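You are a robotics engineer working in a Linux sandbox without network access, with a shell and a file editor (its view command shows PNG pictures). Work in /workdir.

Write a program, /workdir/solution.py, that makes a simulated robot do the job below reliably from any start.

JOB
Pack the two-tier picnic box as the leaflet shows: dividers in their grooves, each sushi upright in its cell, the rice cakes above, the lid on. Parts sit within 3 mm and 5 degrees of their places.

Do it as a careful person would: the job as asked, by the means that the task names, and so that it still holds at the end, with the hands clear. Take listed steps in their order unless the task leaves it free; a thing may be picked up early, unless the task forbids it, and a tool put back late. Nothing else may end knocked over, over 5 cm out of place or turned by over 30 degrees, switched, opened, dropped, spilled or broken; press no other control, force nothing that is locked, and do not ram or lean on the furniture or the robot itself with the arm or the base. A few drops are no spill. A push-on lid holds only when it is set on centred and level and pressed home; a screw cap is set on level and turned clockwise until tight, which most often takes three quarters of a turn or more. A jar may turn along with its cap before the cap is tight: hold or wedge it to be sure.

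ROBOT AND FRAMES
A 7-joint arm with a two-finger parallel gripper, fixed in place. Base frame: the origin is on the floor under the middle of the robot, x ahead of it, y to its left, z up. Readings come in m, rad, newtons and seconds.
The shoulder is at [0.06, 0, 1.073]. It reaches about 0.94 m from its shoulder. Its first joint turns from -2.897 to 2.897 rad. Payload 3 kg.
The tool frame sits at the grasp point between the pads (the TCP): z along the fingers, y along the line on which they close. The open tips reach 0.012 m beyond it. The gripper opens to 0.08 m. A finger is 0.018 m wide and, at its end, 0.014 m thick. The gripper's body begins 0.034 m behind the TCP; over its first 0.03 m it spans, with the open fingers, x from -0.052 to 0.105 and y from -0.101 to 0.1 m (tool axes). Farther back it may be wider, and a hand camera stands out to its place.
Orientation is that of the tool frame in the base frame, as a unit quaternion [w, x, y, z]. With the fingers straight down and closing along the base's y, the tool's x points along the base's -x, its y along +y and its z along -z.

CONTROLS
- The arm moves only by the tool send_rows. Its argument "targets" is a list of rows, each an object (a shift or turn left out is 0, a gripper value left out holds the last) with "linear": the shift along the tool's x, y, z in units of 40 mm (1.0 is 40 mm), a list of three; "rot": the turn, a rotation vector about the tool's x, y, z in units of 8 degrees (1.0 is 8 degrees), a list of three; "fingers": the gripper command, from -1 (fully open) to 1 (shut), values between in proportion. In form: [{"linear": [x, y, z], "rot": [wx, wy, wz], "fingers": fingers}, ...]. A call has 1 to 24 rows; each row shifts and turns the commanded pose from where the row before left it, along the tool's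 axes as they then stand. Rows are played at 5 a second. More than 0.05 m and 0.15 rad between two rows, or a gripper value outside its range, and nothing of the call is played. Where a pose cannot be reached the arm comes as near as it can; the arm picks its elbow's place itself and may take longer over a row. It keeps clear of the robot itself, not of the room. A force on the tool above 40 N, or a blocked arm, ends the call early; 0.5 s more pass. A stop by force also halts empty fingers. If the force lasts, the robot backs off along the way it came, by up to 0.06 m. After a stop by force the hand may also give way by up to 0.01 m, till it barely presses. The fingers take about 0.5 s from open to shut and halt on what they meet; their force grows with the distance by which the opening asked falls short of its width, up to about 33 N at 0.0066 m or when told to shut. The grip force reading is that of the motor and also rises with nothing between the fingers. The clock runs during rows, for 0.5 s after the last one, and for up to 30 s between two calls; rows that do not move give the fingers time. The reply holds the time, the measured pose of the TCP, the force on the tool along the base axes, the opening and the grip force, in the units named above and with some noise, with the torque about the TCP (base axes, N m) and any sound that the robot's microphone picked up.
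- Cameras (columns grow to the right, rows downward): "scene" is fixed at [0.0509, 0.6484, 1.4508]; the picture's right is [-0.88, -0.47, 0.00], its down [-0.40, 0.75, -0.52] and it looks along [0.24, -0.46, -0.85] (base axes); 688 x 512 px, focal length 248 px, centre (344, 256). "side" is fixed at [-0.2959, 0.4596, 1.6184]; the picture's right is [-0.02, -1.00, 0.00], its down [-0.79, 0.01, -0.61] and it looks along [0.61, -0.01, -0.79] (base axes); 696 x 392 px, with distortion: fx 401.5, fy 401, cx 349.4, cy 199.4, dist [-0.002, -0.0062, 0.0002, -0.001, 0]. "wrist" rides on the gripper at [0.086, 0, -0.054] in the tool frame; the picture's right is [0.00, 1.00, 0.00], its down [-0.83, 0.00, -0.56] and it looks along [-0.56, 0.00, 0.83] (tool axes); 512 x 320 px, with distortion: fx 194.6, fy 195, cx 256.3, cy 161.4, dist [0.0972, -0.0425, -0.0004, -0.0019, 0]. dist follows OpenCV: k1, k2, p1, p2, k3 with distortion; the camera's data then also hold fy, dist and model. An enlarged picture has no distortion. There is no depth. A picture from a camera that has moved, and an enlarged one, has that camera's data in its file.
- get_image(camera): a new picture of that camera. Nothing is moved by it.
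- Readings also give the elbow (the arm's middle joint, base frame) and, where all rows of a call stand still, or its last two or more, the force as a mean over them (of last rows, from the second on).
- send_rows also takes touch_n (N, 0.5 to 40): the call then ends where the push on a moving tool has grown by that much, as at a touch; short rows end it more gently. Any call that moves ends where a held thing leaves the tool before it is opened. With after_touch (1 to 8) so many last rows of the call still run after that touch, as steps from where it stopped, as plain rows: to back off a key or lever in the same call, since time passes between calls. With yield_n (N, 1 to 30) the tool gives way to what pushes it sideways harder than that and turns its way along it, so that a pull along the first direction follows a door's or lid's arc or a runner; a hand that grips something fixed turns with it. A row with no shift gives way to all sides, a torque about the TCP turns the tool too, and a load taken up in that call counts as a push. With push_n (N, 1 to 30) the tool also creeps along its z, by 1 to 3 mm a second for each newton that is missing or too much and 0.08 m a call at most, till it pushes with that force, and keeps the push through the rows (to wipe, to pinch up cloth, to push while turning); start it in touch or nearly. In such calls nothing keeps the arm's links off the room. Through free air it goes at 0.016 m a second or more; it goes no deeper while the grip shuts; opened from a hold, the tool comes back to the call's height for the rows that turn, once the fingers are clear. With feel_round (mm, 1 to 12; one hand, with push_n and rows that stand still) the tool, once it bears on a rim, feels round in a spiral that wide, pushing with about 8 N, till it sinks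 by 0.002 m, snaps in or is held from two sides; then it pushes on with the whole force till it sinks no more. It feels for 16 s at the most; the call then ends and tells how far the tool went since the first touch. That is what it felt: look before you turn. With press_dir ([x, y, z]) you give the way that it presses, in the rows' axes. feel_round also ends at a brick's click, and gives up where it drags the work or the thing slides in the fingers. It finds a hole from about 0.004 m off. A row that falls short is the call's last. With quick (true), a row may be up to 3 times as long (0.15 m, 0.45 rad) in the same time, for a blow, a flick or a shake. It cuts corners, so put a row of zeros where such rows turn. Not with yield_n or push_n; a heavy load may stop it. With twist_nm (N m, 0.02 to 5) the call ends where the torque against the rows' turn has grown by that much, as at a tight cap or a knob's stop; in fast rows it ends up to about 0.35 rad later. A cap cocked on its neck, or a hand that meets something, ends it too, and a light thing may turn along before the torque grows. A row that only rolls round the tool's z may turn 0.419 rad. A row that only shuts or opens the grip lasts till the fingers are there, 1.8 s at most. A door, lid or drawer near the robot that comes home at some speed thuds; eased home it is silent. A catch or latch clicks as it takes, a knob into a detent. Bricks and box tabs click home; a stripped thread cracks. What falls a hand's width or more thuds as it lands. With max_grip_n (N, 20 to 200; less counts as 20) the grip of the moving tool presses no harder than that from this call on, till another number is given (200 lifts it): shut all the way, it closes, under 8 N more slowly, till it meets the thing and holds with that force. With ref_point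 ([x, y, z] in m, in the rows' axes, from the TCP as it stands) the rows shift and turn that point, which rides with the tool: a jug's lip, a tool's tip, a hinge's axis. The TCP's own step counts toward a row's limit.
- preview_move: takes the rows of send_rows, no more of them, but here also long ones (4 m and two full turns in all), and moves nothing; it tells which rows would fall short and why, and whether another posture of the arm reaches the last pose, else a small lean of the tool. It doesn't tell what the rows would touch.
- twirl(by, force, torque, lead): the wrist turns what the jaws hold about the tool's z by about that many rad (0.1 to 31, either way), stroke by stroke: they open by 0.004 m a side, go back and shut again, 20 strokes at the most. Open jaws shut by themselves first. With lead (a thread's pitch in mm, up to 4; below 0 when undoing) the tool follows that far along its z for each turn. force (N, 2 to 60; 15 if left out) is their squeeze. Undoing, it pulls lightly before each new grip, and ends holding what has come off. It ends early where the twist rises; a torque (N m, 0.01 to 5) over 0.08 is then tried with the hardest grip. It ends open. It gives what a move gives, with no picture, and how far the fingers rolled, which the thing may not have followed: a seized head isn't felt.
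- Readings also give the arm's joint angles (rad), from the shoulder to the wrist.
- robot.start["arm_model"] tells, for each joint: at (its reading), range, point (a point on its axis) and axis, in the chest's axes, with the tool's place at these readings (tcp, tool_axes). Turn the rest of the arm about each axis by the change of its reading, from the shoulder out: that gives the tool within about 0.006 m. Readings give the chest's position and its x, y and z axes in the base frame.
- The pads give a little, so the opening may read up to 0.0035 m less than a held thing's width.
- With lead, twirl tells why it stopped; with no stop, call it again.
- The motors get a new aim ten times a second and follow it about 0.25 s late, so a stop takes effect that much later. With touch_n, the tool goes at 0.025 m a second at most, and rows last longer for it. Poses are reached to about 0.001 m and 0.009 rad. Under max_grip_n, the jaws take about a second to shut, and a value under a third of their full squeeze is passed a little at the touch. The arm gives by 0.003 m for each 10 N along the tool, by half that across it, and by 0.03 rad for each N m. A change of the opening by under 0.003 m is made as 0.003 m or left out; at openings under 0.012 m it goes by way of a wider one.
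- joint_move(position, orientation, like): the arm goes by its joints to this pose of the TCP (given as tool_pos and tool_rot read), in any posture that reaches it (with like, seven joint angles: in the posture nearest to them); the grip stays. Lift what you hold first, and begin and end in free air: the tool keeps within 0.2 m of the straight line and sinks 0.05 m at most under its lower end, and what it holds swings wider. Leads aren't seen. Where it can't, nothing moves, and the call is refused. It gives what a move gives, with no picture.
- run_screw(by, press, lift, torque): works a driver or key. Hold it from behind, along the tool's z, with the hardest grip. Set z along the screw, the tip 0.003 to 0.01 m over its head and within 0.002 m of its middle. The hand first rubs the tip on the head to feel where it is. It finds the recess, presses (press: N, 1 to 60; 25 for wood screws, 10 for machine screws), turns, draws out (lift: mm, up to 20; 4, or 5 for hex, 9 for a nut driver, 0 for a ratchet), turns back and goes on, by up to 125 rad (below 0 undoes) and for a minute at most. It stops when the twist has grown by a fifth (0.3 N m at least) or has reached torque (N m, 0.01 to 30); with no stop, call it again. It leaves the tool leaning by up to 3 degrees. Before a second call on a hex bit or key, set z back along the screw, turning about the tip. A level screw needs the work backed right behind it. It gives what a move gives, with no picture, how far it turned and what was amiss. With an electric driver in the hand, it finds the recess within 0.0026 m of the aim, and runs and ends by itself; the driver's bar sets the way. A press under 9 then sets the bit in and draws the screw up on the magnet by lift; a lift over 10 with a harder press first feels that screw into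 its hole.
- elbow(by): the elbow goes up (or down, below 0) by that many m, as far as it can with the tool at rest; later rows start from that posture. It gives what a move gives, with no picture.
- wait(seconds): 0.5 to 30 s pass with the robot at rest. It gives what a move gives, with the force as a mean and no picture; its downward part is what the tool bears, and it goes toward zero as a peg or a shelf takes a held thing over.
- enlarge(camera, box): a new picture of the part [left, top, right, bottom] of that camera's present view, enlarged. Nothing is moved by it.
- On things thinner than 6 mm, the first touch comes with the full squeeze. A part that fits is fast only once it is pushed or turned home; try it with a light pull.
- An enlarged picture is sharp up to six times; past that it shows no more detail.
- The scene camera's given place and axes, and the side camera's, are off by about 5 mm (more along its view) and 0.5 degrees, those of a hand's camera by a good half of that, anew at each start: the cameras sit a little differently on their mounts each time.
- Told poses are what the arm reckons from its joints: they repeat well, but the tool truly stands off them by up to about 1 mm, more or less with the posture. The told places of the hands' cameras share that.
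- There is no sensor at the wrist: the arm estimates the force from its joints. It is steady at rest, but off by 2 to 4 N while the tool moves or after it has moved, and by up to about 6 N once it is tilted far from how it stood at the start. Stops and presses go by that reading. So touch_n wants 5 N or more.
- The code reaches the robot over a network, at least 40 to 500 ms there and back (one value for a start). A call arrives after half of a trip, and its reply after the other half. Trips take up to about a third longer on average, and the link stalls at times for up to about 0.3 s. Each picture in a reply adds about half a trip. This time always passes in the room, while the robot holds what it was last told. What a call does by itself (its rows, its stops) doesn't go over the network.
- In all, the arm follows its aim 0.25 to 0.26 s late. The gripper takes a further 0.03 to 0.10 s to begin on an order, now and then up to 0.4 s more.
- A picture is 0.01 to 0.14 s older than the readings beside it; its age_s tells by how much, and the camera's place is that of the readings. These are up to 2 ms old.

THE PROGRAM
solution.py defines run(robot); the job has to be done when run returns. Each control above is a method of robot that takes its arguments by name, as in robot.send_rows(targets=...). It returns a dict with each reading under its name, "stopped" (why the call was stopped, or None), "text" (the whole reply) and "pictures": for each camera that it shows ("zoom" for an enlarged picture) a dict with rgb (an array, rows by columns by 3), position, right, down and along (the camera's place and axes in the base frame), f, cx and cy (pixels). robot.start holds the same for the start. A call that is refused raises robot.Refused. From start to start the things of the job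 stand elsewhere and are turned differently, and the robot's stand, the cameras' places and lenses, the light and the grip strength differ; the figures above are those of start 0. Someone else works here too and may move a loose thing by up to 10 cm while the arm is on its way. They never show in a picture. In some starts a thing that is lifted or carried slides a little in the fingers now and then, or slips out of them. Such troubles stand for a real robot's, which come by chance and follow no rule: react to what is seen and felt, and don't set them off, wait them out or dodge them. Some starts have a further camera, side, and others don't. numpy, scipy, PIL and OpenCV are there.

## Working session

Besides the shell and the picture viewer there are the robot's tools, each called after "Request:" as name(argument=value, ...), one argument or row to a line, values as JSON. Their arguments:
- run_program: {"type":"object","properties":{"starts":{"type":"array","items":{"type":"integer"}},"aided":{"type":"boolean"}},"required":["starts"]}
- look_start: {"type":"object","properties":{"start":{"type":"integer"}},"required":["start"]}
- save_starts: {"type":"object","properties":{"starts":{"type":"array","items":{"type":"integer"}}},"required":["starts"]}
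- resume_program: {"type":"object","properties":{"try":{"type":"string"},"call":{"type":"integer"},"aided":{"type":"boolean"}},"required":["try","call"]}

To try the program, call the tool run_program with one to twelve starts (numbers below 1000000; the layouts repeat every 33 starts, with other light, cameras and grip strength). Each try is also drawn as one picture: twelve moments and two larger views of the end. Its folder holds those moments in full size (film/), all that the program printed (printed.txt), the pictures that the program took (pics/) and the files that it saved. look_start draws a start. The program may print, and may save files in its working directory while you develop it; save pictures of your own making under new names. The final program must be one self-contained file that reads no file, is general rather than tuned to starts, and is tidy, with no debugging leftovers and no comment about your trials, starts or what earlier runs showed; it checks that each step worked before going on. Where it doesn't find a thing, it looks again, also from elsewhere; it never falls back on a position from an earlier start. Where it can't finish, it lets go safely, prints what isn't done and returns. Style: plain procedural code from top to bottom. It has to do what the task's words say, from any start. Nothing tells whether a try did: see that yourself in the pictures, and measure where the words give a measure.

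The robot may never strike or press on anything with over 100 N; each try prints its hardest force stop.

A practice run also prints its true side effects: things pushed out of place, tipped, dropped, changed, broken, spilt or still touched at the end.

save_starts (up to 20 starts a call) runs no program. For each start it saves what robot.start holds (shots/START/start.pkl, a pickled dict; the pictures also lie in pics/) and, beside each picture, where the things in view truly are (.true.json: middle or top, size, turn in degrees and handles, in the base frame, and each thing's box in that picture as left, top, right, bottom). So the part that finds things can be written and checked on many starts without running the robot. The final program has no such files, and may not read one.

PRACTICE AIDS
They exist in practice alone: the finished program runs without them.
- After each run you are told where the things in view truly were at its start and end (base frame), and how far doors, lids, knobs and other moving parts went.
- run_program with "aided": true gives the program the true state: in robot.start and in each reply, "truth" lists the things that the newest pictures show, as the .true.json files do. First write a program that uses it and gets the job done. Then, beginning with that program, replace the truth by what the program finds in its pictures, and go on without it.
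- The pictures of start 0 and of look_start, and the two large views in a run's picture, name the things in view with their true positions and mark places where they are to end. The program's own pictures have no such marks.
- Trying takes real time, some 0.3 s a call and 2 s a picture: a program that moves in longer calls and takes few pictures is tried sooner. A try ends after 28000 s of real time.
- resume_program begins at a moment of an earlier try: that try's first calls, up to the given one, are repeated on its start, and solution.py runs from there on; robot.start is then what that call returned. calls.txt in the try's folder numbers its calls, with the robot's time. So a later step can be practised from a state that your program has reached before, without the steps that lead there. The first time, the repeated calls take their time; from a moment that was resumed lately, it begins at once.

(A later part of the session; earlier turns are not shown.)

View /workdir/tmp/m.png

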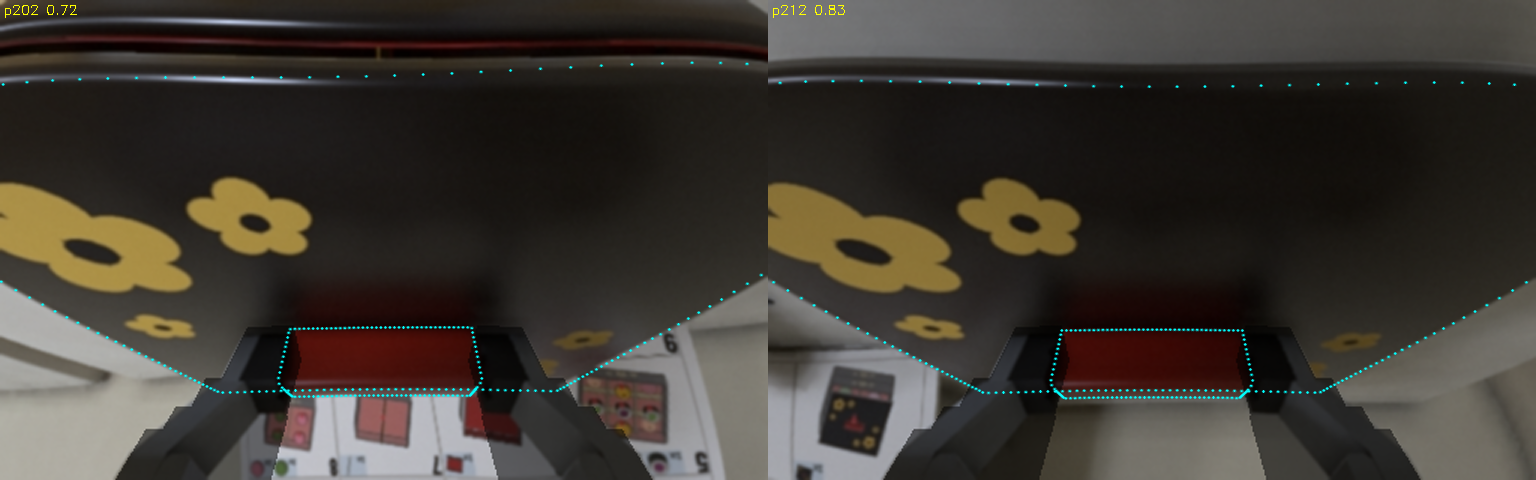

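```bash
cd /workdir; wc -l dev/p*.py; cat dev/p6.py
```

```text
   210 dev/p1.py
   271 dev/p2.py
   187 dev/p3.py
   152 dev/p4.py
   255 dev/p5.py
   308 dev/p6.py
   208 dev/p6b.py
   846 dev/p7.py
  2437 total


# ---------------------------------------------------------------- finding things

STOCK = {'lower': 1, 'upper': 1, 'lid': 1, 'tuna': 2, 'salmon': 2, 'egg': 2, 'cucumber': 2, 'plum': 1,
         'pink': 2, 'green': 2}
TIERS, BOX = ('lower', 'upper'), ('lower', 'upper', 'lid')
FLAT = np.array([20 * MM, 20 * MM, 0, 0, 0, 10 * DEG])
FREE = np.array([20 * MM] * 3 + [10 * DEG] * 3)
COARSE, FINE = np.array([20, 12, 6, 3, 1.5]) * MM, np.array([6, 3, 1.5, 1]) * MM
OVERVIEW_HEIGHT = 0.31


def model(kind):
    if kind in FOOD:
        return food_model(kind)
    if kind in DIVIDER_LENGTH:
        return divider_model(kind)
    return lid_edges if kind == 'lid' else tier_edges


def facing(place, way):
    """Of the two poses that a half turn makes alike, the one whose y axis points more this way."""
    return place if place[:3, 1] @ way >= 0 else place @ pose([0, 0, 0], spin(np.pi))


def over_box(point):
    """Whether a point lies within the outline of a tier or the lid."""
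    return any(np.all(np.abs(apply(inverse(part.place), point)[:2]) < TIER_HALF) for part in things(*BOX))


def notice_box(picture):
    """Note the tiers and the lid in a wide picture: new ones, and those that have been moved."""
    for kinds, places in ((TIERS, spot_tiers(picture)), (('lid',), spot_lids(picture, now.table))):
        for place in places:
            known = [thing for thing in things(*kinds) if thing is not now.held]
            nearest = min(known, key=lambda thing: length((thing.place - place)[:3, 3]), default=None)
            distance = np.inf if nearest is None else length((nearest.place - place)[:3, 3])
            if distance > 0.13 and len(things(*kinds)) < len(kinds):
                now.things.append(Thing(kinds[-1], place, home=place))
            elif distance > 15 * MM and nearest is not None:
                place[2, 3] = nearest.place[2, 3]
                place, share = fit([picture], model(nearest.kind), place, FLAT, COARSE)
                if share > 0.7:
                    relocate(nearest, facing(place, nearest.place[:3, 1]))


def notice_food(picture):
    """Note the food in a wide picture: new pieces, and those that have been moved."""
    eye, shown = camera(picture)[:3, 3], []

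    def plain_to_see(point):
        return in_view(picture, [point])[0] and angle_between(eye - point, UP) < 60 * DEG

    for kind, middle, _ in spot_food(picture):
        sight = unit(middle - eye)
        same = [thing for thing in things(kind) if length(np.cross(centre(thing) + 0.01 * UP - eye, sight)) < 24 * MM]
        wanted = loose(kind) or len(things(kind)) < STOCK[kind]
        if wanted and not same and plain_to_see(middle) and not over_box(middle):
            same = [Thing(kind, pose([*middle[:2], now.table], np.eye(3)))]
            now.things += same
        for thing in set(same) & set(loose(kind)) if length(middle - eye) < 0.25 else ():
            thing.place = pose(thing.place[:3, 3] + (middle - centre(thing)) * [1, 1, 0], thing.place[:3, :3])
        shown += same
    for kind in FOOD:
        missed = [thing for thing in loose(kind) if thing not in shown and plain_to_see(centre(thing))
                  or over_box(centre(thing)) and not thing.astray]
        missed.sort(key=lambda thing: length(centre(thing) - eye) - over_box(centre(thing)))
        for thing in missed[:max(0, len(things(kind)) - STOCK[kind])]:
            now.things.remove(thing)


def notice(picture):
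    notice_box(picture)
    notice_food(picture)


def overviews():
    """Tool poses high over the table, on arcs round the robot."""
    for radius, way in ((0.53, 1), (0.36, -1), (0.66, 1)):
        for offset in np.array([-56, -28, 0, 28, 56]) * way * DEG:
            heading = now.table_bearing + offset
            position = now.shoulder + radius * spin(heading)[:, 0]
            yield within_reach(pose([*position[:2], now.table + OVERVIEW_HEIGHT], hand(heading)))


def look_round(found):
    """Look over the table till found() holds."""
    for tool in overviews():
        if found():
            return
        travel(tool, None if now.held else FULL_OPENING)
        now.views.append(look())
        notice(now.views[-1])


def across(divider, spread=(0,)):
    """Headings from which a divider is seen from its long sides."""
    return bearing(divider.place[:3, 0]) + np.add.outer([90, -90], spread).ravel() * DEG


def views_of(thing, distance, count=2, slant=32 * DEG, headings=None, margin=14 * MM):
    """Enlarged pictures of a thing from different sides."""
    pictures = []
    for _ in range(count):
        travel(viewpoint(centre(thing), distance, slant, headings, pictures, stack(thing)), FULL_OPENING)
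        pictures.append(look(thing, margin))
    return pictures


def begin(robot):
    """Find where the table is, from the tiers in the first pictures."""
    now.robot = robot
    keep(robot.start)
    now.shoulder = np.array(robot.start['chest position']) + robot.start['arm_model']['point'][0]
    now.correction, now.things = np.eye(4), []
    now.leaflet = now.rails = np.zeros((0, 3))
    raws = robot.start['pictures']
    now.gains, now.mount = balance([raws['wrist']]), inverse(now.tool) @ told_pose(raws['wrist'])
    now.lens = develop(raws['wrist'], now.gains, True)
    tiers = [place for name, raw in raws.items() for place in spot_tiers(develop(raw, balance([raw]), name == 'wrist'))]
    for heading in np.array([0, 30, 60, 90, 60, 30, 0, -30, -60, -90]) * DEG:
        if not tiers:
            position = now.shoulder + 0.45 * spin(heading)[:, 0]
            follow(line(now.tool, pose([*position[:2], robot.start['tool_pos'][2]], hand(heading))))
            tiers = spot_tiers(take())
    if not tiers:
        raise Stuck('no tier is to be seen')
    middle = np.median([place[:3, 3] for place in tiers], 0)
    now.table, now.table_bearing = middle[2], bearing(middle - now.shoulder)


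def calibrate(tier):
    """Fit the camera's seat on the hand to views of a tier and of the finger pads."""
    pads = take(apply(now.tool, corners(*np.array([[-12, -56, -9], [12, 56, 14]]) * MM)))
    pads.open_view[:] = 1
    pictures = views_of(tier, 0.25, 4)
    place, share = fit(pictures, tier_edges, tier.place, LEVEL, np.r_[COARSE, MM], [pads])
    if share < 0.6:
        now.correction = np.eye(4)
        raise Trouble('the views of a tier do not agree')
    tier.place = place
    return pictures


def survey():
    """Find everything on the table, and tell the tiers apart."""
    now.things, now.views, now.rack = [], [], None
    travel(list(overviews())[2], FULL_OPENING)
    now.gains = balance([now.robot.get_image(camera='wrist')['pictures']['wrist']])
    look_round(lambda: len(now.views) >= 5 and len(things(*TIERS)) == 2 and spot_leaflet(now.views) is not None)
    if len(things(*TIERS)) < 2:
        raise Trouble('a tier is missing')
    leaflet = spot_leaflet(now.views)
    now.leaflet = now.leaflet if leaflet is None else leaflet
    near, far = sorted(things(*TIERS), key=lambda tier: length(centre(tier) - now.shoulder))
    pictures = {near: calibrate(near), far: views_of(far, 0.25)}
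    far.place, share = fit(pictures[far], tier_edges, far.place, LEVEL, COARSE)
    if share < 0.6:
        raise Trouble('the views of a tier do not agree')
    lower = max(pictures, key=lambda tier: np.mean([grooves(picture, tier.place) for picture in pictures[tier]]))
    lower.kind, lower.place = 'lower', facing(lower.place, centre(lower) - now.shoulder)
    now.table, now.things = min(near.place[2, 3], far.place[2, 3]), [near, far]
    for picture in now.views:
        notice(picture)
    look_round(lambda: all(len(things(kind)) >= count for kind, count in STOCK.items()))
    find_dividers()
    now.outline = np.array([centre(thing) for thing in now.things])


def find_dividers():
    """Look at the rack for its dividers."""
    if now.rack is None:
        racks = [rack for rack in map(spot_rack, now.views) if rack]
        if not racks:
            raise Trouble('the rack is not to be seen')
        now.rack = max(racks, key=lambda rack: rack[0])[1]
    for _ in range(3):
        before, headings = now.rack, bearing(now.rack[:3, 1]) + np.array([0, np.pi])
        travel(viewpoint(before[:3, 3] + 20 * MM * UP, 0.26, 28 * DEG, headings, but=things(*DIVIDER_LENGTH)))
        now.rack = (spot_rack(look()) or (0, before))[1]
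        if length((now.rack - before)[:3, 3]) < 20 * MM:
            break
    picture = take(apply(now.rack, slab([0.11, 0.1], 0, 25 * MM)))
    missed, offsets = loose(*DIVIDER_LENGTH), []
    for kind, place in spot_dividers(picture, now.rack):
        known = min((thing for thing in missed if thing.kind == kind), default=None,
                    key=lambda thing: length((thing.place - place)[:3, 3]))
        if not over_box(place[:3, 3]):
            offsets.append(apply(inverse(now.rack), place[:3, 3]))
            if known is None:
                now.things.append(Thing(kind, place, home=place))
            else:
                known.place = known.home = place
                missed.remove(known)
    for thing in missed:
        thing.astray = True
    if len(offsets) > 2:
        rail = sheet_points([9 * MM, np.ptp(offsets, 0)[1] / 2 + 16 * MM], 12 * MM, 4 * MM) + np.mean(offsets, 0)
        now.rails = apply(now.rack, np.vstack([rail + [side * 56 * MM, 0, 0] for side in (1, -1)]))


def search(picture, thing):
    """Look for a rigid thing all round its last place. Returns whether it is there."""
    others = [other for other in things(*TIERS) if other not in stack(thing)]
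    rim, tries = ring_points(TIER_HALF, extent(thing.kind)[1, 2], 10 * MM), []
    for x, y, angle in product(*[np.arange(-105, 106, 35) * MM] * 2, np.array([0, -20, 20]) * DEG):
        place, share = fit([picture], model(thing.kind), nudged(thing.place, [x, y, 0, 0, 0, angle]), FLAT, COARSE[:4])
        if share > 0.6 and all(length((other.place - place)[:2, 3]) > 0.1 for other in others):
            tries.append((share * in_view(picture, apply(place, rim)).mean(), place))
    merit, place = max(tries, key=lambda result: result[0], default=(0, None))
    if merit > 0.3:
        relocate(thing, facing(place, thing.place[:3, 1]))
    return merit > 0.3


def examine(thing):
    """Measure a thing where it is thought to stand. Returns the pictures."""
    kind = thing.kind
    if kind in FOOD:
        travel(viewpoint(centre(thing), 0.16, but=[thing]), FULL_OPENING)
        notice(look())
        pictures = thing in now.things and measure(thing)
        if pictures:
            return pictures
    else:
        pictures = views_of(thing, 0.2, 1, 18 * DEG, across(thing), 10 * MM) if kind in DIVIDER_LENGTH else views_of(thing, 0.25)
        place, share = fit(pictures, model(kind), thing.place, FLAT, FINE)
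        if share > 0.45:
            relocate(thing, place)
            return pictures
    if kind in DIVIDER_LENGTH:
        find_dividers()
    elif kind in FOOD and len(things(kind)) > STOCK[kind] and thing in now.things:
        now.things.remove(thing)
    elif kind in FOOD or not search(look(), thing):
        thing.astray = True
    raise Trouble(f'the {kind} piece is not where it was')


def rim_in_sight(tier, tool):
    """How many of a tier's four walls the camera would see well past the held thing."""
    view = SimpleNamespace(**{**vars(now.lens), 'told': tool @ now.mount, 'open_view': np.ones_like(now.lens.open_view)})
    mask_fingers(view, tool)
    if now.held is not None:
        cover(view, apply(tool @ inverse(now.grip), hull(now.held.kind, 5 * MM)), view.open_view, 0)
    return sum(min(in_view(view, apply(tier.place, points)).sum() / 14, 1) for points, _, _ in tier_edges(None))


def refit(tier, pictures):
    """Correct a tier's pose from close pictures. Returns whether the tier is about where it was."""
    place, share = fit(pictures, tier_edges, tier.place, [5 * MM, 5 * MM, MM, 0, 0, 3 * DEG], FINE)
    if share > 0.55:
        relocate(tier, raised(place, (tier.place - place)[2, 3]))
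    return share > 0.55


def unmoved(tier):
    """Whether what the camera sees of a tier from here is about where it is thought to be."""
    place, share = fit([look()], tier_edges, tier.place, [5 * MM, 5 * MM, MM, 0, 0, 2 * DEG], FINE)
    return share > 0.55 and length((place - tier.place)[:3, 3]) < 4 * MM


def track(tier, tool):
    """Measure a tier from this pose, or from one near it that shows more of its rim."""
    shifts = np.array(list(product(*[np.arange(-120, 121, 30) * MM] * 2, (0, 0.04, 0.08, 0.13, 0.18))))
    shifts = shifts[np.argsort(np.linalg.norm(shifts, axis=1))]
    for _ in range(3):
        points, best = around(obstacles(), tool[:3, 3], far=0.45), (np.inf, tool)
        for shift in shifts:
            if length(shift) - 4 * 0.2 > best[0]:
                break
            moved = within_reach(pose(tool[:3, 3] + shift, tool[:3, :3]))
            cost = length((moved - tool)[:3, 3]) - 0.2 * rim_in_sight(tier, moved)
            if cost < best[0] and clearance(moved, now.opening, points, None, now.held) > 5 * MM:
                best = cost, moved
        travel(best[1])
        if refit(tier, [look(tier)]):
            return
        old = tier.place
        if not search(look(), tier):
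            look_round(lambda: tier.place is not old)
        tool = within_reach(tier.place @ inverse(old) @ tool)
    tier.astray = True
    raise Trouble(f'the {tier.kind} tier is not where it was')


def colour_at(colour, points):
    """How much of this colour most of the wide pictures show at each of these points."""
    seen = [np.where(in_view(view, points), sample(likeness(view, colour), project(view, points)[0]), np.nan)
            for view in now.views]
    return np.ma.median(np.ma.masked_invalid(seen), axis=0).filled(0)


def free_spot(near):
    """A place on the bare table, within easy reach and away from everything."""
    outline = cv2.convexHull(np.vstack([now.outline, *map(centre, now.things)])[:, :2].astype(np.float32))
    points, options = obstacles()[::3, :2], []
    for x, y in product(np.arange(-0.75, 0.75, 0.02), repeat=2):
        spot = np.array([*(now.shoulder[:2] + [x, y]), now.table])
        if 0.42 < np.hypot(x, y) < 0.72 and cv2.pointPolygonTest(outline, tuple(spot[:2]), True) > -0.02:
            disc = spot + np.vstack([circle(radius * MM, 0, count=12)[0] for radius in (12, 24, 36)])
            if colour_at('white', disc).mean() > 0.93:
                room = min(np.linalg.norm(points - spot[:2], axis=1).min(), 0.11)
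                options.append((length(spot - near) - 6 * room + abs(np.hypot(x, y) - 0.6), spot))
    if not options:
        raise Trouble('there is no free place on the table')
    return min(options, key=lambda option: option[0])[1]
```

```bash
cd /workdir; cat dev/p6b.py; cat dev/build.sh
```

```text
# ---------------------------------------------------------------- finding what has gone astray

LID_MARKS = [slab(HANDLE_HALF, LID_TOP, HANDLE_TOP)] + [
    (circle(radius, LID_TOP / MM)[0] + side * np.array([x, y, 0])) * MM
    for (x, y, radius), side in product(((-61, 47, 24), (-25, 56, 14), (-70, 6, 14)), (1, -1))]


def food_patches(kind):
    colour, (_, radius, shape) = tint(kind, True), FOOD[kind]
    profile, waist = SHAPES[shape]
    ring = np.array([(0, 0), *profile, (profile[-1][0], 0)]) * MM
    walked = np.r_[0, np.cumsum(np.linalg.norm(np.diff(ring, axis=0), axis=1))]
    stops = np.column_stack([np.interp(np.linspace(0, walked[-1], 23), walked, axis) for axis in ring.T])
    for row, (low, high) in enumerate(zip(stops, stops[1:])):
        (z, r), (dz, dr) = (low + high) / 2, high - low
        if shape == 'roll':
            shade = 'black' if z < (waist - 0.2) * MM or r > ROLL_RICE else 'rice' if r > radius else colour
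        else:
            shade = colour if z > waist * MM or shape == 'cake' and z < 0.2 * MM else 'rice'
        count = int(3 + 0.8 * r / MM)
        for way in circle(1.0, 0.0, count=count)[0] @ spin(row):
            yield r * way + z * UP, (dz * way - dr * UP) * 2 * np.pi * r / count, shade


def box_patches(box, counts, top, sides, weight=1):
    size = (box[-1] - box[0]) / counts
    for cell, axis, side in product(product(*map(range, counts)), range(3), (0, 1)):
        if cell[axis] == side * (counts[axis] - 1):
            point, normal = box[0] + (np.array(cell) + 0.5) * size, np.zeros(3)
            point[axis], normal[axis] = box[-side][axis], weight * (2 * side - 1) * size.prod() / size[axis]
            yield point, normal, top if normal[2] > 0 else sides


def skin(kind):
    """Patches of a thing's surface about its middle: their places, outward normals times area, and colours."""
    if kind in FOOD:
        patches = food_patches(kind)
    elif kind in DIVIDER_LENGTH:
        patches = box_patches(corners(*extent(kind)), (18, 1, 5), 'gold', 'gold')
    elif kind == 'lid':
        patches = [*box_patches(slab(TIER_HALF, 3 * MM, LID_TOP), (10, 9, 1), 'black', 'black'),
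                   *box_patches(LID_MARKS[0], (6, 2, 2), 'red', 'red', 8)]
    else:
        patches = box_patches(slab(TIER_RED_HALF, 0, TIER_RED_TOP), (9, 8, 2), 'red', 'black')
    points, normals, shades = map(np.array, zip(*patches))
    return points - extent(kind).mean(0), 4 * normals / np.linalg.norm(normals, axis=1).sum(), shades


def unexplained(picture, thing, colour=None):
    """A mask of the picture without the other things that could hide this one, or show this colour of it."""
    mask = np.ones_like(picture.open_view)
    for other in sorted(now.things, key=lambda other: other.place[2, 3]):
        if other is thing or other.astray:
            continue
        if other.kind not in TIERS or colour != 'gold':
            cover(picture, apply(other.place, hull(other.kind, 1.5 * MM)), mask, 0)
        if other.kind in TIERS and colour != 'red':
            cover(picture, apply(other.place, slab(TIER_INNER_HALF, TIER_HEIGHT, TIER_HEIGHT)), mask, 1)
        if other.kind == 'lid' and colour != 'black':
            cover(picture, apply(other.place, hull('lid', 2 * MM)), mask, 1)
            for mark in LID_MARKS if colour in ('gold', 'egg') else LID_MARKS[:1]:
                cover(picture, apply(other.place, mark), mask, 0)
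    if len(now.leaflet) and colour:
        cover(picture, now.leaflet[now.leaflet[:, 2] > now.table + 0.025], mask, 0)
    return mask & picture.open_view


def evidence(picture, thing, colour, size):
    """A map of how much each pixel speaks for or against a patch of a thing that has this colour."""
    match = likeness(picture, colour)
    worth = np.full_like(match, {'rice': 0.1, 'black': 0.6}.get(colour, 1.0))
    for other in things(*BOX) if colour == 'rice' else []:
        cover(picture, apply(other.place, hull(other.kind, -3 * MM)), worth, 0.8)
    rarity = 1 - gaussian_filter(match, size, truncate=2)
    return (match * (0.3 + worth * rarity) - 0.3) * unexplained(picture, thing, colour)


def locate(thing, pictures, point, reach):
    """The pose, within reach of a point, in which a thing best accounts for the colours in the pictures."""
    points, normals, shades = skin(thing.kind)
    colours, layer = np.unique(shades, return_inverse=True)
    chance, maps, seeds = np.random.default_rng(0), [], []
    for picture in pictures:
        size = (0.12 if thing.kind in BOX else 0.022) * picture.focal[0] / length(point - camera(picture)[:3, 3])
        layers = np.stack([evidence(picture, thing, colour, size) for colour in colours])
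        maps.append(np.pad(layers, ((0, 0), (1, 1), (1, 1))))
        weights = np.maximum(layers.max(0), 0).ravel().astype(float) ** 2 + 1e-6
        rows, columns = np.divmod(chance.choice(weights.size, 20000, p=weights / weights.sum()), picture.size[0])
        seeds.append(onto_level(picture, np.c_[columns, rows], now.table + 0.12 * chance.random((20000, 1)) ** 2))

    def merits(middles, turns):
        total = 0
        for picture, layers in zip(pictures, maps):
            spots = project(picture, middles[:, None] + points @ turns.transpose(0, 2, 1))[0]
            columns, rows = np.clip(spots + 1.5, 0, picture.size + 1).astype(int).transpose(2, 0, 1)
            sight = camera(picture)[:3, 3] - middles
            nearness = np.clip((camera(picture)[2, 3] - point[2]) / sight[:, 2:], 0, 1.6) ** 2
            sight = nearness * unit(np.einsum('nij,ni->nj', turns, sight))
            total = total + np.sum(layers[layer, rows, columns] * np.maximum(sight @ normals.T, 0), 1) / len(pictures)
        foot, support = middles[:, 2] + (turns[:, 2] @ points.T).min(1), now.table + 12 * MM
        for other in set(things(*BOX)) - {thing}:
            over = np.all(np.abs(apply(inverse(other.place), middles)[:, :2]) < TIER_HALF, 1)
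            support = np.maximum(support, over * (other.place[2, 3] + extent(other.kind)[1, 2]))
        unsupported = np.abs(foot - np.clip(foot, now.table - MM, support))
        return total - 40 * unsupported - (np.linalg.norm((middles - point)[:, :2], axis=1) > reach)

    seeds = np.vstack(seeds)
    seeds = seeds[np.linalg.norm((seeds - point)[:, :2], axis=1) < reach]
    middles = chance.permutation(np.vstack([seeds, [point]]))[:6000]
    ranges = [1, 0.5, 1] if thing.kind in FOOD else [1, 0.1, 0.2] if thing.kind in BOX else [1, 0.06, 1]
    turns = Rotation.from_euler('ZYX', chance.uniform(-np.pi, np.pi, (len(middles), 3)) * ranges).as_matrix()
    firsts = np.concatenate([merits(middles[i:i + 900], turns[i:i + 900]) for i in range(0, len(middles), 900)])
    middles, turns = (poses[np.argsort(-firsts)[:900]] for poses in (middles, turns))
    nimble = 1.5 / np.maximum(np.linalg.norm(np.abs(points).max(0) * (1 - np.eye(3)), axis=1), 0.018)
    for step in np.geomspace(7, 0.4, 14) * MM:
        kept = int(10 + 30 * step / MM)
        best = np.resize(np.argsort(-merits(middles, turns))[:kept], 900)
        steps = step * (np.arange(900) > kept)[:, None] * chance.random((900, 1)) ** 0.5
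        middles = middles[best] + steps * chance.normal(size=(900, 3))
        turns = turns[best] @ turn(steps * nimble * chance.normal(size=(900, 3)))
    return pose(middles[0] - turns[0] @ extent(thing.kind).mean(0), turns[0]), merits(middles[:1], turns[:1])[0]


def turned_about_middle(kind, place, vector):
    middle = extent(kind).mean(0)
    return place @ pose(middle - turn(vector) @ middle, turn(vector))


def fit_freely(thing, pictures):
    """The pose of a rigid thing near its supposed one, however it lies, and how well it matches."""
    kind, thin = thing.kind, thing.kind in DIVIDER_LENGTH

    def best(starts):
        return max((fit(pictures, model(kind), start, 2 * FREE, np.r_[COARSE[thin:], MM]) for start in starts),
                   key=lambda result: result[1])

    tilts = product((0, 35, -35, 90), [0]) if thin else product((0, 15, -15), repeat=2)
    starts = thing.place, locate(thing, pictures, centre(thing), 0.05)[0]
    place, share = best(turned_about_middle(kind, start, np.array([*angles, 0]) * DEG) for start, angles in product(starts, tilts))
    if thin:
        place, share = best(nudged(place, [along * MM, 0, 0, 0, 0, 0]) for along in (0, -15, 15, -30, 30))
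        twins = [place, turned_about_middle(kind, place, [np.pi, 0, 0])]
        place = min(twins, key=tilt) if kind == 'plain' else max(
            twins, key=lambda twin: sum(notches(picture, twin, kind) for picture in pictures))
    return place, share


def could_lie(thing, place):
    """Whether a thing would rest on something in this pose, and be neither another thing nor print on the leaflet."""
    middle, points = apply(place, extent(thing.kind).mean(0)), obstacles(thing)[len(now.leaflet):]
    beneath = points[np.linalg.norm((points - middle)[:, :2], axis=1) < np.ptp(extent(thing.kind)[:, 0]) / 2 + 12 * MM]
    peers = [centre(other) for other in things(*DIVIDER_LENGTH, *FOOD) if other is not thing and not other.astray]
    return (now.table - 12 * MM < bottom(thing.kind, place) < beneath[:, 2].max(initial=now.table) + 20 * MM
            and np.linalg.norm(np.vstack([now.leaflet, *peers]) - middle, axis=1).min(initial=1) > 14 * MM)


def measure(thing):
    """Measure a thing from two sides, however it lies. Returns the pictures, or None if it is not there."""
    kind, boxed = thing.kind, over_box(centre(thing))
    if kind in DIVIDER_LENGTH:
        pictures = views_of(thing, 0.2, 3, 26 * DEG, across(thing, (0, -20, 20)), 25 * MM)
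    else:
        pictures = views_of(thing, 0.16 if kind in FOOD else 0.27, slant=(22 if boxed else 32) * DEG)
    if kind in FOOD:
        for picture in pictures if boxed else []:
            picture.open_view = unexplained(picture, thing)
        place, merit = fit_food(kind, pictures, centre(thing), boxed)
        other, promise = locate(thing, pictures, centre(thing), 0.04) if merit < 0.65 else (None, 0)
        if promise > 0.18:
            place, merit = max((place, merit), fit_food(kind, pictures, apply(other, FOOD_MIDDLE), boxed),
                               key=lambda result: result[1])
    else:
        place, merit = fit_freely(thing, pictures)
    if merit < 0.55 or not could_lie(thing, place):
        return None
    relocate(thing, place if kind in FOOD else facing(place, thing.place[:3, 1]))
    return pictures


def seek(thing):
    """Find a thing, near its last place first and then all over the table. Returns the close pictures."""
    last = centre(thing)
    close = bottom(thing.kind, thing.place) > now.table + 6 * MM and measure(thing)
    if close:
        return close
    spots = [np.r_[(now.shoulder + 0.55 * spin(now.table_bearing + offset * DEG)[:, 0])[:2], now.table]
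             for offset in (-45, -15, 15, 45)]
    near, far = [(last, 0.16)], [(spot, 0.3) for spot in sorted(spots, key=lambda spot: length(spot - last))]
    way = [] if thing.home is None else [(0.3 * last + 0.7 * thing.home[:3, 3], 0.2)]
    for areas, slant, least in ((near + way, 22, 0.06), (near + way, 48, 0.02), (far, 22, 0.08), (far, 45, 0.03)):
        for point, reach in areas:
            pictures = []
            for _ in range(3):
                travel(viewpoint(point, 0.1 + reach * 0.8, slant * DEG, earlier=pictures, but=stack(thing)), FULL_OPENING)
                pictures.append(look())
            for _ in range(3):
                place, merit = locate(thing, pictures, point, reach)
                if merit < least:
                    break
                relocate(thing, place if thing.kind in FOOD else facing(place, thing.place[:3, 1]))
                close = could_lie(thing, place) and measure(thing)
                if close:
                    return close
                for picture in pictures:
                    cover(picture, apply(place, hull(thing.kind, 4 * MM)), picture.open_view, 0)
    raise Stuck(f'the {thing.kind} piece is not to be found')
#!/bin/sh
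cd /workdir; cat dev/p[1-9]*.py > solution.py
for x in "$@"; do cat dev/$x.py >> solution.py; done
python3 -m py_compile solution.py && wc -l solution.py
```

```bash
cd /workdir; sed -n 1,430p dev/p7.py
```

```text
# ---------------------------------------------------------------- planning grips

@dataclass
class Grip:
    cost: float
    tool: np.ndarray        # the tool's pose in the thing's frame
    wide: float             # the openings for coming near, for holding and for letting go
    hold: float
    release: float


@dataclass
class Target:
    host: object            # a tier, or None for the table
    place: np.ndarray       # in the host's frame
    level: float = 0.0      # how far above the place the finger tips have to stay


# Each shape of food: the height at which it is held, and the three openings, in mm.
FOOD_GRIPS = {'dome': (14, 48, 33.6, 37), 'roll': (20, 48, 33.6, 37), 'cake': (10, 58, 43.3, 48)}

# A divider is held this far (mm) from one end, which then lies right under the camera.
CAMERA_ASIDE = 86
LEANS = np.array([hand(0, lean * DEG) for lean in range(-54, 39, 2)])


def grip_at(cost, point, contact, rotation, openings):
    """A grip that has a point of the thing at a contact point of the tool (both in mm)."""
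    return Grip(cost, pose((point - rotation @ contact) * MM, rotation), *np.array(openings) * MM)


def list_grips(kind):
    grips, leans = [], np.array([0, -6, 6, -12, 12, -18, 18, -24, 24]) * DEG
    if kind in FOOD:
        waist, *openings = FOOD_GRIPS[FOOD[kind][2]]
        steep = np.array([side * angle for angle in range(32, 170, 8) for side in (1, -1)]) * DEG
        for lean, aside, depth in product(np.r_[leans, steep], (0, 4, -4), (8, 5)):
            cost = 0.1 * abs(aside) + 0.1 * (8 - depth) + 0.3 * abs(lean)
            grips.append(grip_at(cost, [0, 0, waist], [aside, 0, depth], hand(0, lean), openings))
    elif kind in DIVIDER_LENGTH:
        for lean in leans:
            point = [CAMERA_ASIDE - DIVIDER_LENGTH[kind] / 2 / MM, 0, 24]
            grips.append(grip_at(abs(lean), point, [0, 0, 0], hand(0, lean), (14, 0, 12)))
    elif kind == 'lid':
        for lean in leans:
            grips.append(grip_at(abs(lean), [0, 0, 19], [0, 0, 5], hand(0, lean), (34, 0, 26)))
            grips.append(grip_at(abs(lean) + 1, [0, 0, 19], [0, 0, 5], hand(np.pi / 2, lean), (76, 0, 72)))
    else:
        for (x, y, cost), way, lean, roll in product(((0, -80.5, 0), (-92.5, 0, 0.3)), (1, -1), leans, (0, 4, 8)):
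            along = np.array([-y, x, 0]) / np.hypot(x, y)
            rotation = turn(along * roll * DEG) @ hand(bearing(way * along), lean)
            grips.append(grip_at(cost + 2 * abs(lean) + 0.2 * roll, [x, y, 44], [0, 0, 2], rotation, (22, 0, 16)))
    roomy = [grip for grip in grips
             if box_distance(hand_boxes(grip.wide)[4:], apply(inverse(grip.tool), SURFACES[kind])) > 4 * MM]
    return sorted(roomy, key=lambda grip: grip.cost)


GRIPS = {kind: list_grips(kind) for kind in SURFACES}


def odd_food_grips(thing):
    """Shallow and slanting grips, for a piece of food that lies where there is little room."""
    back = inverse(thing.place)
    body, middle = apply(thing.place, BODIES[FOOD[thing.kind][2]]) - centre(thing), centre(thing)
    for heading, lean, roll in product(range(0, 360, 10), (0, 15, -15, 30, 45), (0, 10, -10)):
        rotation = hand(heading * DEG, lean * DEG) @ turn([roll * DEG, 0, 0])
        local = body @ rotation
        for aside, depth in product({0, 6 * np.sign(lean)}, (8, 11, 14, 17, 20)):
            points = local + np.array([aside, 0, depth]) * MM
            points = points[(np.abs(points[:, 0]) < 8.5 * MM) & (points[:, 2] < 10.5 * MM)]
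            if len(points) < 4 or np.ptp(points[:, 1]) < np.ptp(local[:, 1]) - 2.2 * MM:
                continue
            left, right = (points[side * points[:, 1] > (side * points[:, 1]).max() - 0.8 * MM] for side in (1, -1))
            width, skew = np.ptp(points[:, 1]), angle_between(left.mean(0) - right.mean(0), np.array([0, 1, 0]))
            if skew < 17 * DEG:
                offset = np.array([aside * MM, (left[:, 1].max() + right[:, 1].min()) / -2, depth * MM])
                cost = 2 + 0.3 * (np.ptp(local[:, 1]) - width) / MM + 0.12 * depth + 6 * skew
                yield Grip(cost, back @ pose(middle - rotation @ offset, rotation),
                           width + 6 * MM, width + 1.2 * MM, width + 4 * MM)


def odd_divider_grips():
    """Grips on a fallen divider: by its faces from above or below, which rights it, or by its edges."""
    for along, lean in product((0, 15, -15, 30, -30, 45, -45, 60, -60), np.array([0, 10, -10, 20, -20]) * DEG):
        cost = abs(along) / 30 + 2 * abs(lean)
        for roll, depth in product((0, 12, -12, 24, -24), (12, 8)):
            for height, over, extra in ((23.6 - depth, 0, 0), (depth, 180, 6)):
                rotation = turn([(over + roll) * DEG, 0, 0]) @ hand(0, lean)
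                yield grip_at(cost + extra + abs(roll) / 20 + 4 / depth, [along, 0, height], [0, 0, 12], rotation, (20, 0, 12))
        for side in (1, -1) if abs(lean) < 15 * DEG else ():
            rotation = turn([side * np.pi / 2, 0, 0]) @ hand(0, lean)
            yield grip_at(cost + 3, [along, 0, 11.8], [9 * np.sign(lean), 0, 14.5], rotation, (32, 0, 27))


def likenesses(kind):
    """The turns about the upright that leave a thing as it is."""
    return np.array([pose([0, 0, 0], spin(angle * DEG)) for angle in range(0, 360, 4 if kind in FOOD else 180)])


def target_place(target):
    return target.place if target.host is None else target.host.place @ target.place


def set_poses(kind, target, grip):
    """Tool poses that set a thing on its target, and their costs; food may be let go a little above it."""
    place = target_place(target)
    tools = pose(place[:3, 3], np.eye(3)) @ likenesses(kind) @ pose([0, 0, 0], place[:3, :3]) @ grip
    if kind not in FOOD:
        return tools, np.zeros(len(tools))
    least = max(0.5 * MM, place[2, 3] + target.level - lowest(tools[0], hand_boxes(0.04)[:1]))
    drops = np.repeat(least + np.array([0, 2, 5, 9]) * MM, len(tools))
    tools = np.tile(tools, (4, 1, 1))
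    tools[:, 2, 3] += drops
    return tools, 0.25 * drops / MM


def hindrances(thing, target):
    """The points that the hand has to keep clear of at a target."""
    passed = things('long', 'short') if target.level else []
    return around(obstacles(thing, *passed), target_place(target)[:3, 3])


def surroundings(thing):
    """The points that the hand has to keep clear of at a thing, with the boards beneath or beside it."""
    points = around(obstacles(thing), centre(thing))
    if thing.kind not in FOOD and not thing.astray:
        return points
    boards = sheet_points([56 * MM] * 2, now.table + 9.5 * MM, 4 * MM) + centre(thing) * [1, 1, 0]
    if thing.kind not in FOOD or bottom(thing.kind, thing.place) < now.table + 4 * MM:
        boards = boards[colour_at('board', boards) > 0.5]
    return np.vstack([points, boards])


def plan(thing, target):
    """The best way to take a thing so that it can be set on its target, as (cost, its pose, grip)."""
    here, there = surroundings(thing), hindrances(thing, target)
    places, best = thing.place @ likenesses(thing.kind), (np.inf, None, None)
    for grip in GRIPS[thing.kind]:
        tools, costs = set_poses(thing.kind, target, grip.tool)
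        easiest = grip.cost + np.min(strain(tools) + costs)
        if easiest >= best[0]:
            continue
        cost, index = best_tool(places @ grip.tool, 0, grip.wide, here, 5 * MM, MM, best[0] - easiest)
        if index is not None:
            total = best_tool(tools, costs + cost + grip.cost, grip.release, there, 3.5 * MM, 0.8 * MM, best[0])[0]
            best = min(best, (total, places[index], grip), key=lambda option: option[0])
    return best


# ---------------------------------------------------------------- taking and setting down

def backed(tool, distance):
    return nudged(tool, [0, 0, -distance, 0, 0, 0])


def rise(height):
    follow([within_reach(tool) for tool in line(now.tool, raised(now.tool, height), 0.015)])


def drop_held():
    """Note that the held thing has left the fingers."""
    thing, now.held = now.held, None
    relocate(thing, pose([*(now.tool @ inverse(now.grip))[:2, 3], now.table], thing.place[:3, :3]))
    thing.astray = True
    raise Trouble(f'the {thing.kind} piece is not in the fingers')


def check_grip():
    """See whether the held thing is still there, and how it sits in the fingers."""
    thing, edges, spread = now.held, model(now.held.kind), FREE / 4
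    if now.opening < MM:
        drop_held()
    picture = take(apply(carried(), hull(thing.kind, 10 * MM)))
    if thing.kind in FOOD:
        spread = [3 * MM, 0.3 * MM, 3 * MM, 0, 8 * DEG, 0]
        if abs(now.grip[2, 1]) < 0.05:
            edges = squashed_model(thing.kind, now.opening + 0.5 * MM)
    elif thing.kind in DIVIDER_LENGTH:
        spread = [0, 0.3 * MM, 0, 0, 0, 0.5 * DEG]
    place, share = fit([picture], edges, carried(), spread, np.r_[10 * MM, FINE])
    if thing.kind in FOOD:
        if share < 0.35 and overlap([picture], thing.kind, carried(), True) < 0.5:
            drop_held()
        change = inverse(carried()) @ place
        if share < 0.6 or length(apply(change, FOOD_MIDDLE) - FOOD_MIDDLE) < 4.5 * MM and tilt(change) < 14 * DEG:
            return
    if share > 0.35:
        now.grip = inverse(place) @ now.tool


def match_end(tier):
    """Measure the held divider's near end against the tier's wall beneath it."""
    side = np.sign(apply(now.grip, now.mount[:3, 3])[0])
    end, half = np.array([side * DIVIDER_LENGTH[now.held.kind] / 2, 0, DIVIDER_HEIGHT - 2 * MM]), side * np.array([0, MM, 0])
    picture = take(apply(carried(), end + slab([18 * MM] * 2, -35 * MM, 0)))
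    place = fit([picture], lambda eye: [edge(end - half, end + half, 'yellowness', 0.1 * MM)], carried(),
                [5 * MM, 0, 0, 0, 0, 0], FINE)[0]
    now.grip = inverse(place) @ now.tool
    cover(picture, apply(place, hull(now.held.kind, MM)), picture.open_view, 0)
    relocate(tier, fit([picture], tier_edges, tier.place, [2 * MM, 2 * MM, 0, 0, 0, 0], FINE[1:])[0])


def square_up():
    """Stand the held divider on its rack again, which levels it in the fingers."""
    tool = now.held.home @ now.grip
    travel(raised(tool, 0.05))
    follow(line(now.tool, raised(tool, -2 * MM), 0.004), touch_n=10)
    rise(0.05)


def squeezing():
    """Whether the grip force shows something between the fingers; it is read till its noise has evened out."""
    total = 0.0
    for _ in range(12):
        keep(now.robot.wait(seconds=0.5))
        total += now.squeeze - 0.33
        if abs(total) > 0.9:
            break
    return total > 0


def close_softly(grip):
    """Shut the fingers just enough to bear a piece of food: close to it first, then by their smallest step."""
    for tighter in np.arange(5) * MM:
        set_opening(grip.hold + 0.85 * MM - tighter)
        set_opening(now.opening - 2.1 * MM)
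        if squeezing():
            return
        set_opening(grip.wide)
    follow(line(now.tool, backed(now.tool, 0.04), 0.015))
    raise Trouble('the fingers find nothing to hold')


def light_touch(tool):
    """The least push that the arm can tell from its own error, which grows as the hand leans."""
    return 8 + 10 * angle_between(tool[:3, 2], -UP)


def reach_in(thing, tool):
    """Bring the open fingers down round a thing."""
    if not (follow(line(now.tool, backed(tool, 0.025), 0.02))
            or follow(line(now.tool, tool, 0.005), touch_n=light_touch(tool))):
        settle(tool)
    if miss(tool)[0] > 2 * MM:
        follow(line(now.tool, backed(tool, 0.04), 0.015))
        raise Trouble(f'the fingers meet something beside the {thing.kind} piece')


def hold(thing, grip):
    """Shut the fingers on a thing and lift it."""
    if thing.kind in FOOD:
        close_softly(grip)
    else:
        set_opening(grip.hold)
    thing.host, now.held, now.grip, now.release = None, thing, inverse(thing.place) @ now.tool, grip.release
    if thing.kind in FOOD and abs(now.grip[2, 1]) < 0.05:
        now.grip[:3, 3] -= now.grip[:3, 1] * (now.grip[:3, 1] @ now.grip[:3, 3])
    if thing.kind in DIVIDER_LENGTH and thing.astray:
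        axis = np.round(now.grip[:3, 1])
        now.grip[:3, :3] = turn(shortest_turn(now.grip[:3, 1], axis)) @ now.grip[:3, :3]
        contact = apply(grip.tool, [0, 0, 12 * MM])
        now.grip[:3, 3] = contact - now.grip[:3, 2] * 12 * MM
    rise(0.035)
    check_grip()


def pick(thing, place, grip, pictures):
    """Take a thing, after a last look from just above it."""
    travel(backed(place @ grip.tool, 0.04), grip.wide)
    if not thing.astray:
        last, edges = look(thing), model(thing.kind)
        if fit([last], edges, place, [MM, MM, 0, 0, 0, 0], FINE[[1, 1]])[1] < 0.3:
            raise Trouble(f'the {thing.kind} piece is not where it was')
        place = fit([*pictures, last], edges, place, [5 * MM] * 3 + [0] * 3 if thing.kind in FOOD else FLAT / 4, FINE[1:])[0]
        thing.home = place if thing.host is None else thing.home
    relocate(thing, place if thing.kind in FOOD else facing(place, thing.place[:3, 1]))
    reach_in(thing, place @ grip.tool)
    hold(thing, grip)


def set_pose(target):
    """The best tool pose for setting the held thing on its target."""
    tools, costs = set_poses(now.held.kind, target, now.grip)
    index = best_tool(tools, costs, now.release, hindrances(now.held, target), 3.5 * MM, 0.3 * MM, spare=0)[1]
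    if index is None:
        raise Trouble(f'the {now.held.kind} piece cannot be set down as it is held')
    return tools[index]


def let_go():
    relocate(now.held, carried())
    now.held = None
    if set_opening(now.release):
        set_opening(now.release)
    follow([within_reach(tool) for tool in line(now.tool, backed(now.tool, 0.012), 0.006)])
    rise(0.05)


def hover(target):
    """Bring the held thing just over its target, and make sure of both."""
    def over():
        tool = set_pose(target)
        foot = bottom(now.held.kind, tool @ inverse(now.grip))
        rim = now.table + 0.035 if target.host is None else target.host.place[2, 3] + TIER_HEIGHT
        return raised(tool, rim + (14 * MM if now.held.kind in FOOD else 20 * MM) - foot)

    # The lid hides what is beneath it, so its tier has been measured beforehand.
    blind = target.host is None or now.held.kind == 'lid'
    if blind or now.held.kind in FOOD:
        travel(over())
    if not blind and not (now.held.kind in FOOD and unmoved(target.host)):
        track(target.host, over())
        travel(over())
    check_grip()
    if now.held.kind in DIVIDER_LENGTH and target.host is not None:
        match_end(target.host)


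def set_down(target):
    """Carry the held thing to its target and let it go there."""
    thing, kind = now.held, now.held.kind
    for attempt, aside in enumerate(np.array([0, 0] if kind in BOX else [0, 0, 1, -1, 2, -2]) * MM):
        hover(target)
        tool = set_pose(target)
        tool = raised(tool, 2 * abs(aside)) if kind in FOOD else nudged(tool, [0, aside, 0, 0, 0, 0])
        above = within_reach(raised(tool, now.tool[2, 3] - tool[2, 3] - 5 * MM))
        if kind in FOOD:
            if not follow(line(now.tool, above, 0.01) + line(above, tool, 0.005), touch_n=light_touch(tool)):
                settle(tool, 0.3 * MM)
            seated = miss(tool)[0] < 2 * MM
        else:
            settle(above)
            stopped = (follow(line(now.tool, raised(tool, 6 * MM), 0.003), touch_n=10)
                       or follow(line(now.tool, raised(tool, -8 * MM), 0.0015), touch_n=10))
            slack = 2.5 * MM if kind in BOX else 5 * MM if target.host is None else 8 * MM
            if kind in TIERS and (attempt or target.host is None):
                slack = 13 * MM  # the camera cannot tell how far a tier has slid down in the fingers
            seated = stopped and now.tool[2, 3] - tool[2, 3] < slack
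        if seated:
            let_go()
            goal = facing(target_place(target), thing.place[:3, 1]) if kind == 'lower' else target_place(target)
            relocate(thing, raised(thing.place, (goal - thing.place)[2, 3]) if kind in FOOD else goal)
            thing.host, thing.astray = target.host, False
            return
        rise(above[2, 3] - now.tool[2, 3] + (35 * MM if kind in DIVIDER_LENGTH else 5 * MM))
        check_grip()
        if kind in DIVIDER_LENGTH and target.host is not None:
            square_up()
    raise Trouble(f'the {kind} piece does not go into its place')


def carry(thing, target, pictures):
    """Take a thing that these pictures show, and set it on its target."""
    _, place, grip = plan(thing, target)
    if grip is None:
        raise Trouble(f'the {thing.kind} piece cannot be taken')
    pick(thing, place, grip, pictures)
    set_down(target)


def stances(grip):
    """The ways that a held piece of food can be turned by leaning the hand, the most upright first."""
    return sorted(LEANS @ grip[:3, :3].T, key=lambda rotation: -rotation[2, 2])


def put_away():
    """Set what is held back where it stood; food, as nearly upright as can be, or a flat divider on a free spot."""
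    thing = now.held
    if thing.kind not in FOOD and abs(now.grip[2, 1]) < 0.9:
        set_down(Target(None, thing.home))
        return find_dividers() if thing.kind in DIVIDER_LENGTH else None
    spot = free_spot(carried()[:3, 3])
    for rotation in stances(now.grip) if thing.kind in FOOD else [carried()[:3, :3]]:
        target = Target(None, pose(spot - (SURFACES[thing.kind] @ rotation[2]).min() * UP, rotation))
        tools, costs = set_poses(thing.kind, target, now.grip)
        if best_tool(tools, costs, now.release, hindrances(thing, target), 3.5 * MM, 2 * MM)[1] is not None:
            set_down(target)
            thing.astray = thing.kind not in FOOD
            return
    raise Trouble(f'the {thing.kind} piece cannot be set down as it is held')


def easiest_grip(thing, grips, places):
    """The easiest of these grips on a thing in one of these poses, as (its pose, grip)."""
    points, best = surroundings(thing), (np.inf, None, None)
    for grip in sorted(grips, key=lambda grip: grip.cost):
        if grip.cost < best[0]:
            extra = grip.cost + (tilt(stances(grip.tool)[0]) / (6 * DEG) if len(places) > 1 else 0)
            cost, index = best_tool(places @ grip.tool, extra, grip.wide, points, 4 * MM, 0.8 * MM, best[0])
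            if index is not None and clearance(places[index] @ grip.tool, max(grip.hold, 3 * MM), points) > 0:
                best = cost, places[index], grip
    return best[1:]


def drag_pose(thing, top, shift):
    """The best pose of the shut fingers for sliding a thing by a point on it, or None."""
    tools = np.array([pose(top - hand(heading, lean) @ [9 * MM * np.sign(lean), 0, 12 * MM], hand(heading, lean))
                      for heading, lean in product(np.arange(0, 360, 10) * DEG, np.arange(-30, 31, 6) * DEG)])
    beneath = things(*DIVIDER_LENGTH) if thing.host is not None and thing.kind not in TIERS else []
    points = around(obstacles(thing, *beneath), top)
    index = best_tool(tools, 0, 0, np.vstack([points, points - shift / 2, points - shift]), 8 * MM, MM)[1]
    return None if index is None else tools[index]


def drag(thing, top, shift, depth):
    """Press the shut fingers lightly on a point on top of a thing, and slide it over what it lies on."""
    tool = drag_pose(thing, top - depth * UP, shift)
    if tool is None:
        raise Trouble(f'the fingers do not get at the {thing.kind} piece')
    travel(within_reach(raised(tool, 0.025)), 0)
    follow(line(now.tool, raised(tool, depth + 6 * MM), 0.01))
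    settle(raised(tool, depth + 6 * MM))
    if thing.kind in DIVIDER_LENGTH and thing.astray:
        follow(line(now.tool, raised(tool, -8 * MM), 0.003), touch_n=5)
        tool = raised(now.tool, -1.2 * MM)
    moved = pose(tool[:3, 3] + shift, tool[:3, :3])
    follow(line(now.tool, tool, 0.002) + [tool] + line(tool, moved, max(MM, length(shift) / 8)) + [moved],
           touch_n=12 if thing.kind in FOOD else 25)
    rise(0.025)


def nudge(thing, distance):
    """Slide a thing that cannot be taken to where there is more room round it."""
    body = apply(thing.place, SURFACES[thing.kind])
    middle = centre(thing)
    points = around(obstacles(thing), middle, 0.13, 0.13)
    points = points[points[:, 2] > body[:, 2].min() + 5 * MM][::2, :2]
```

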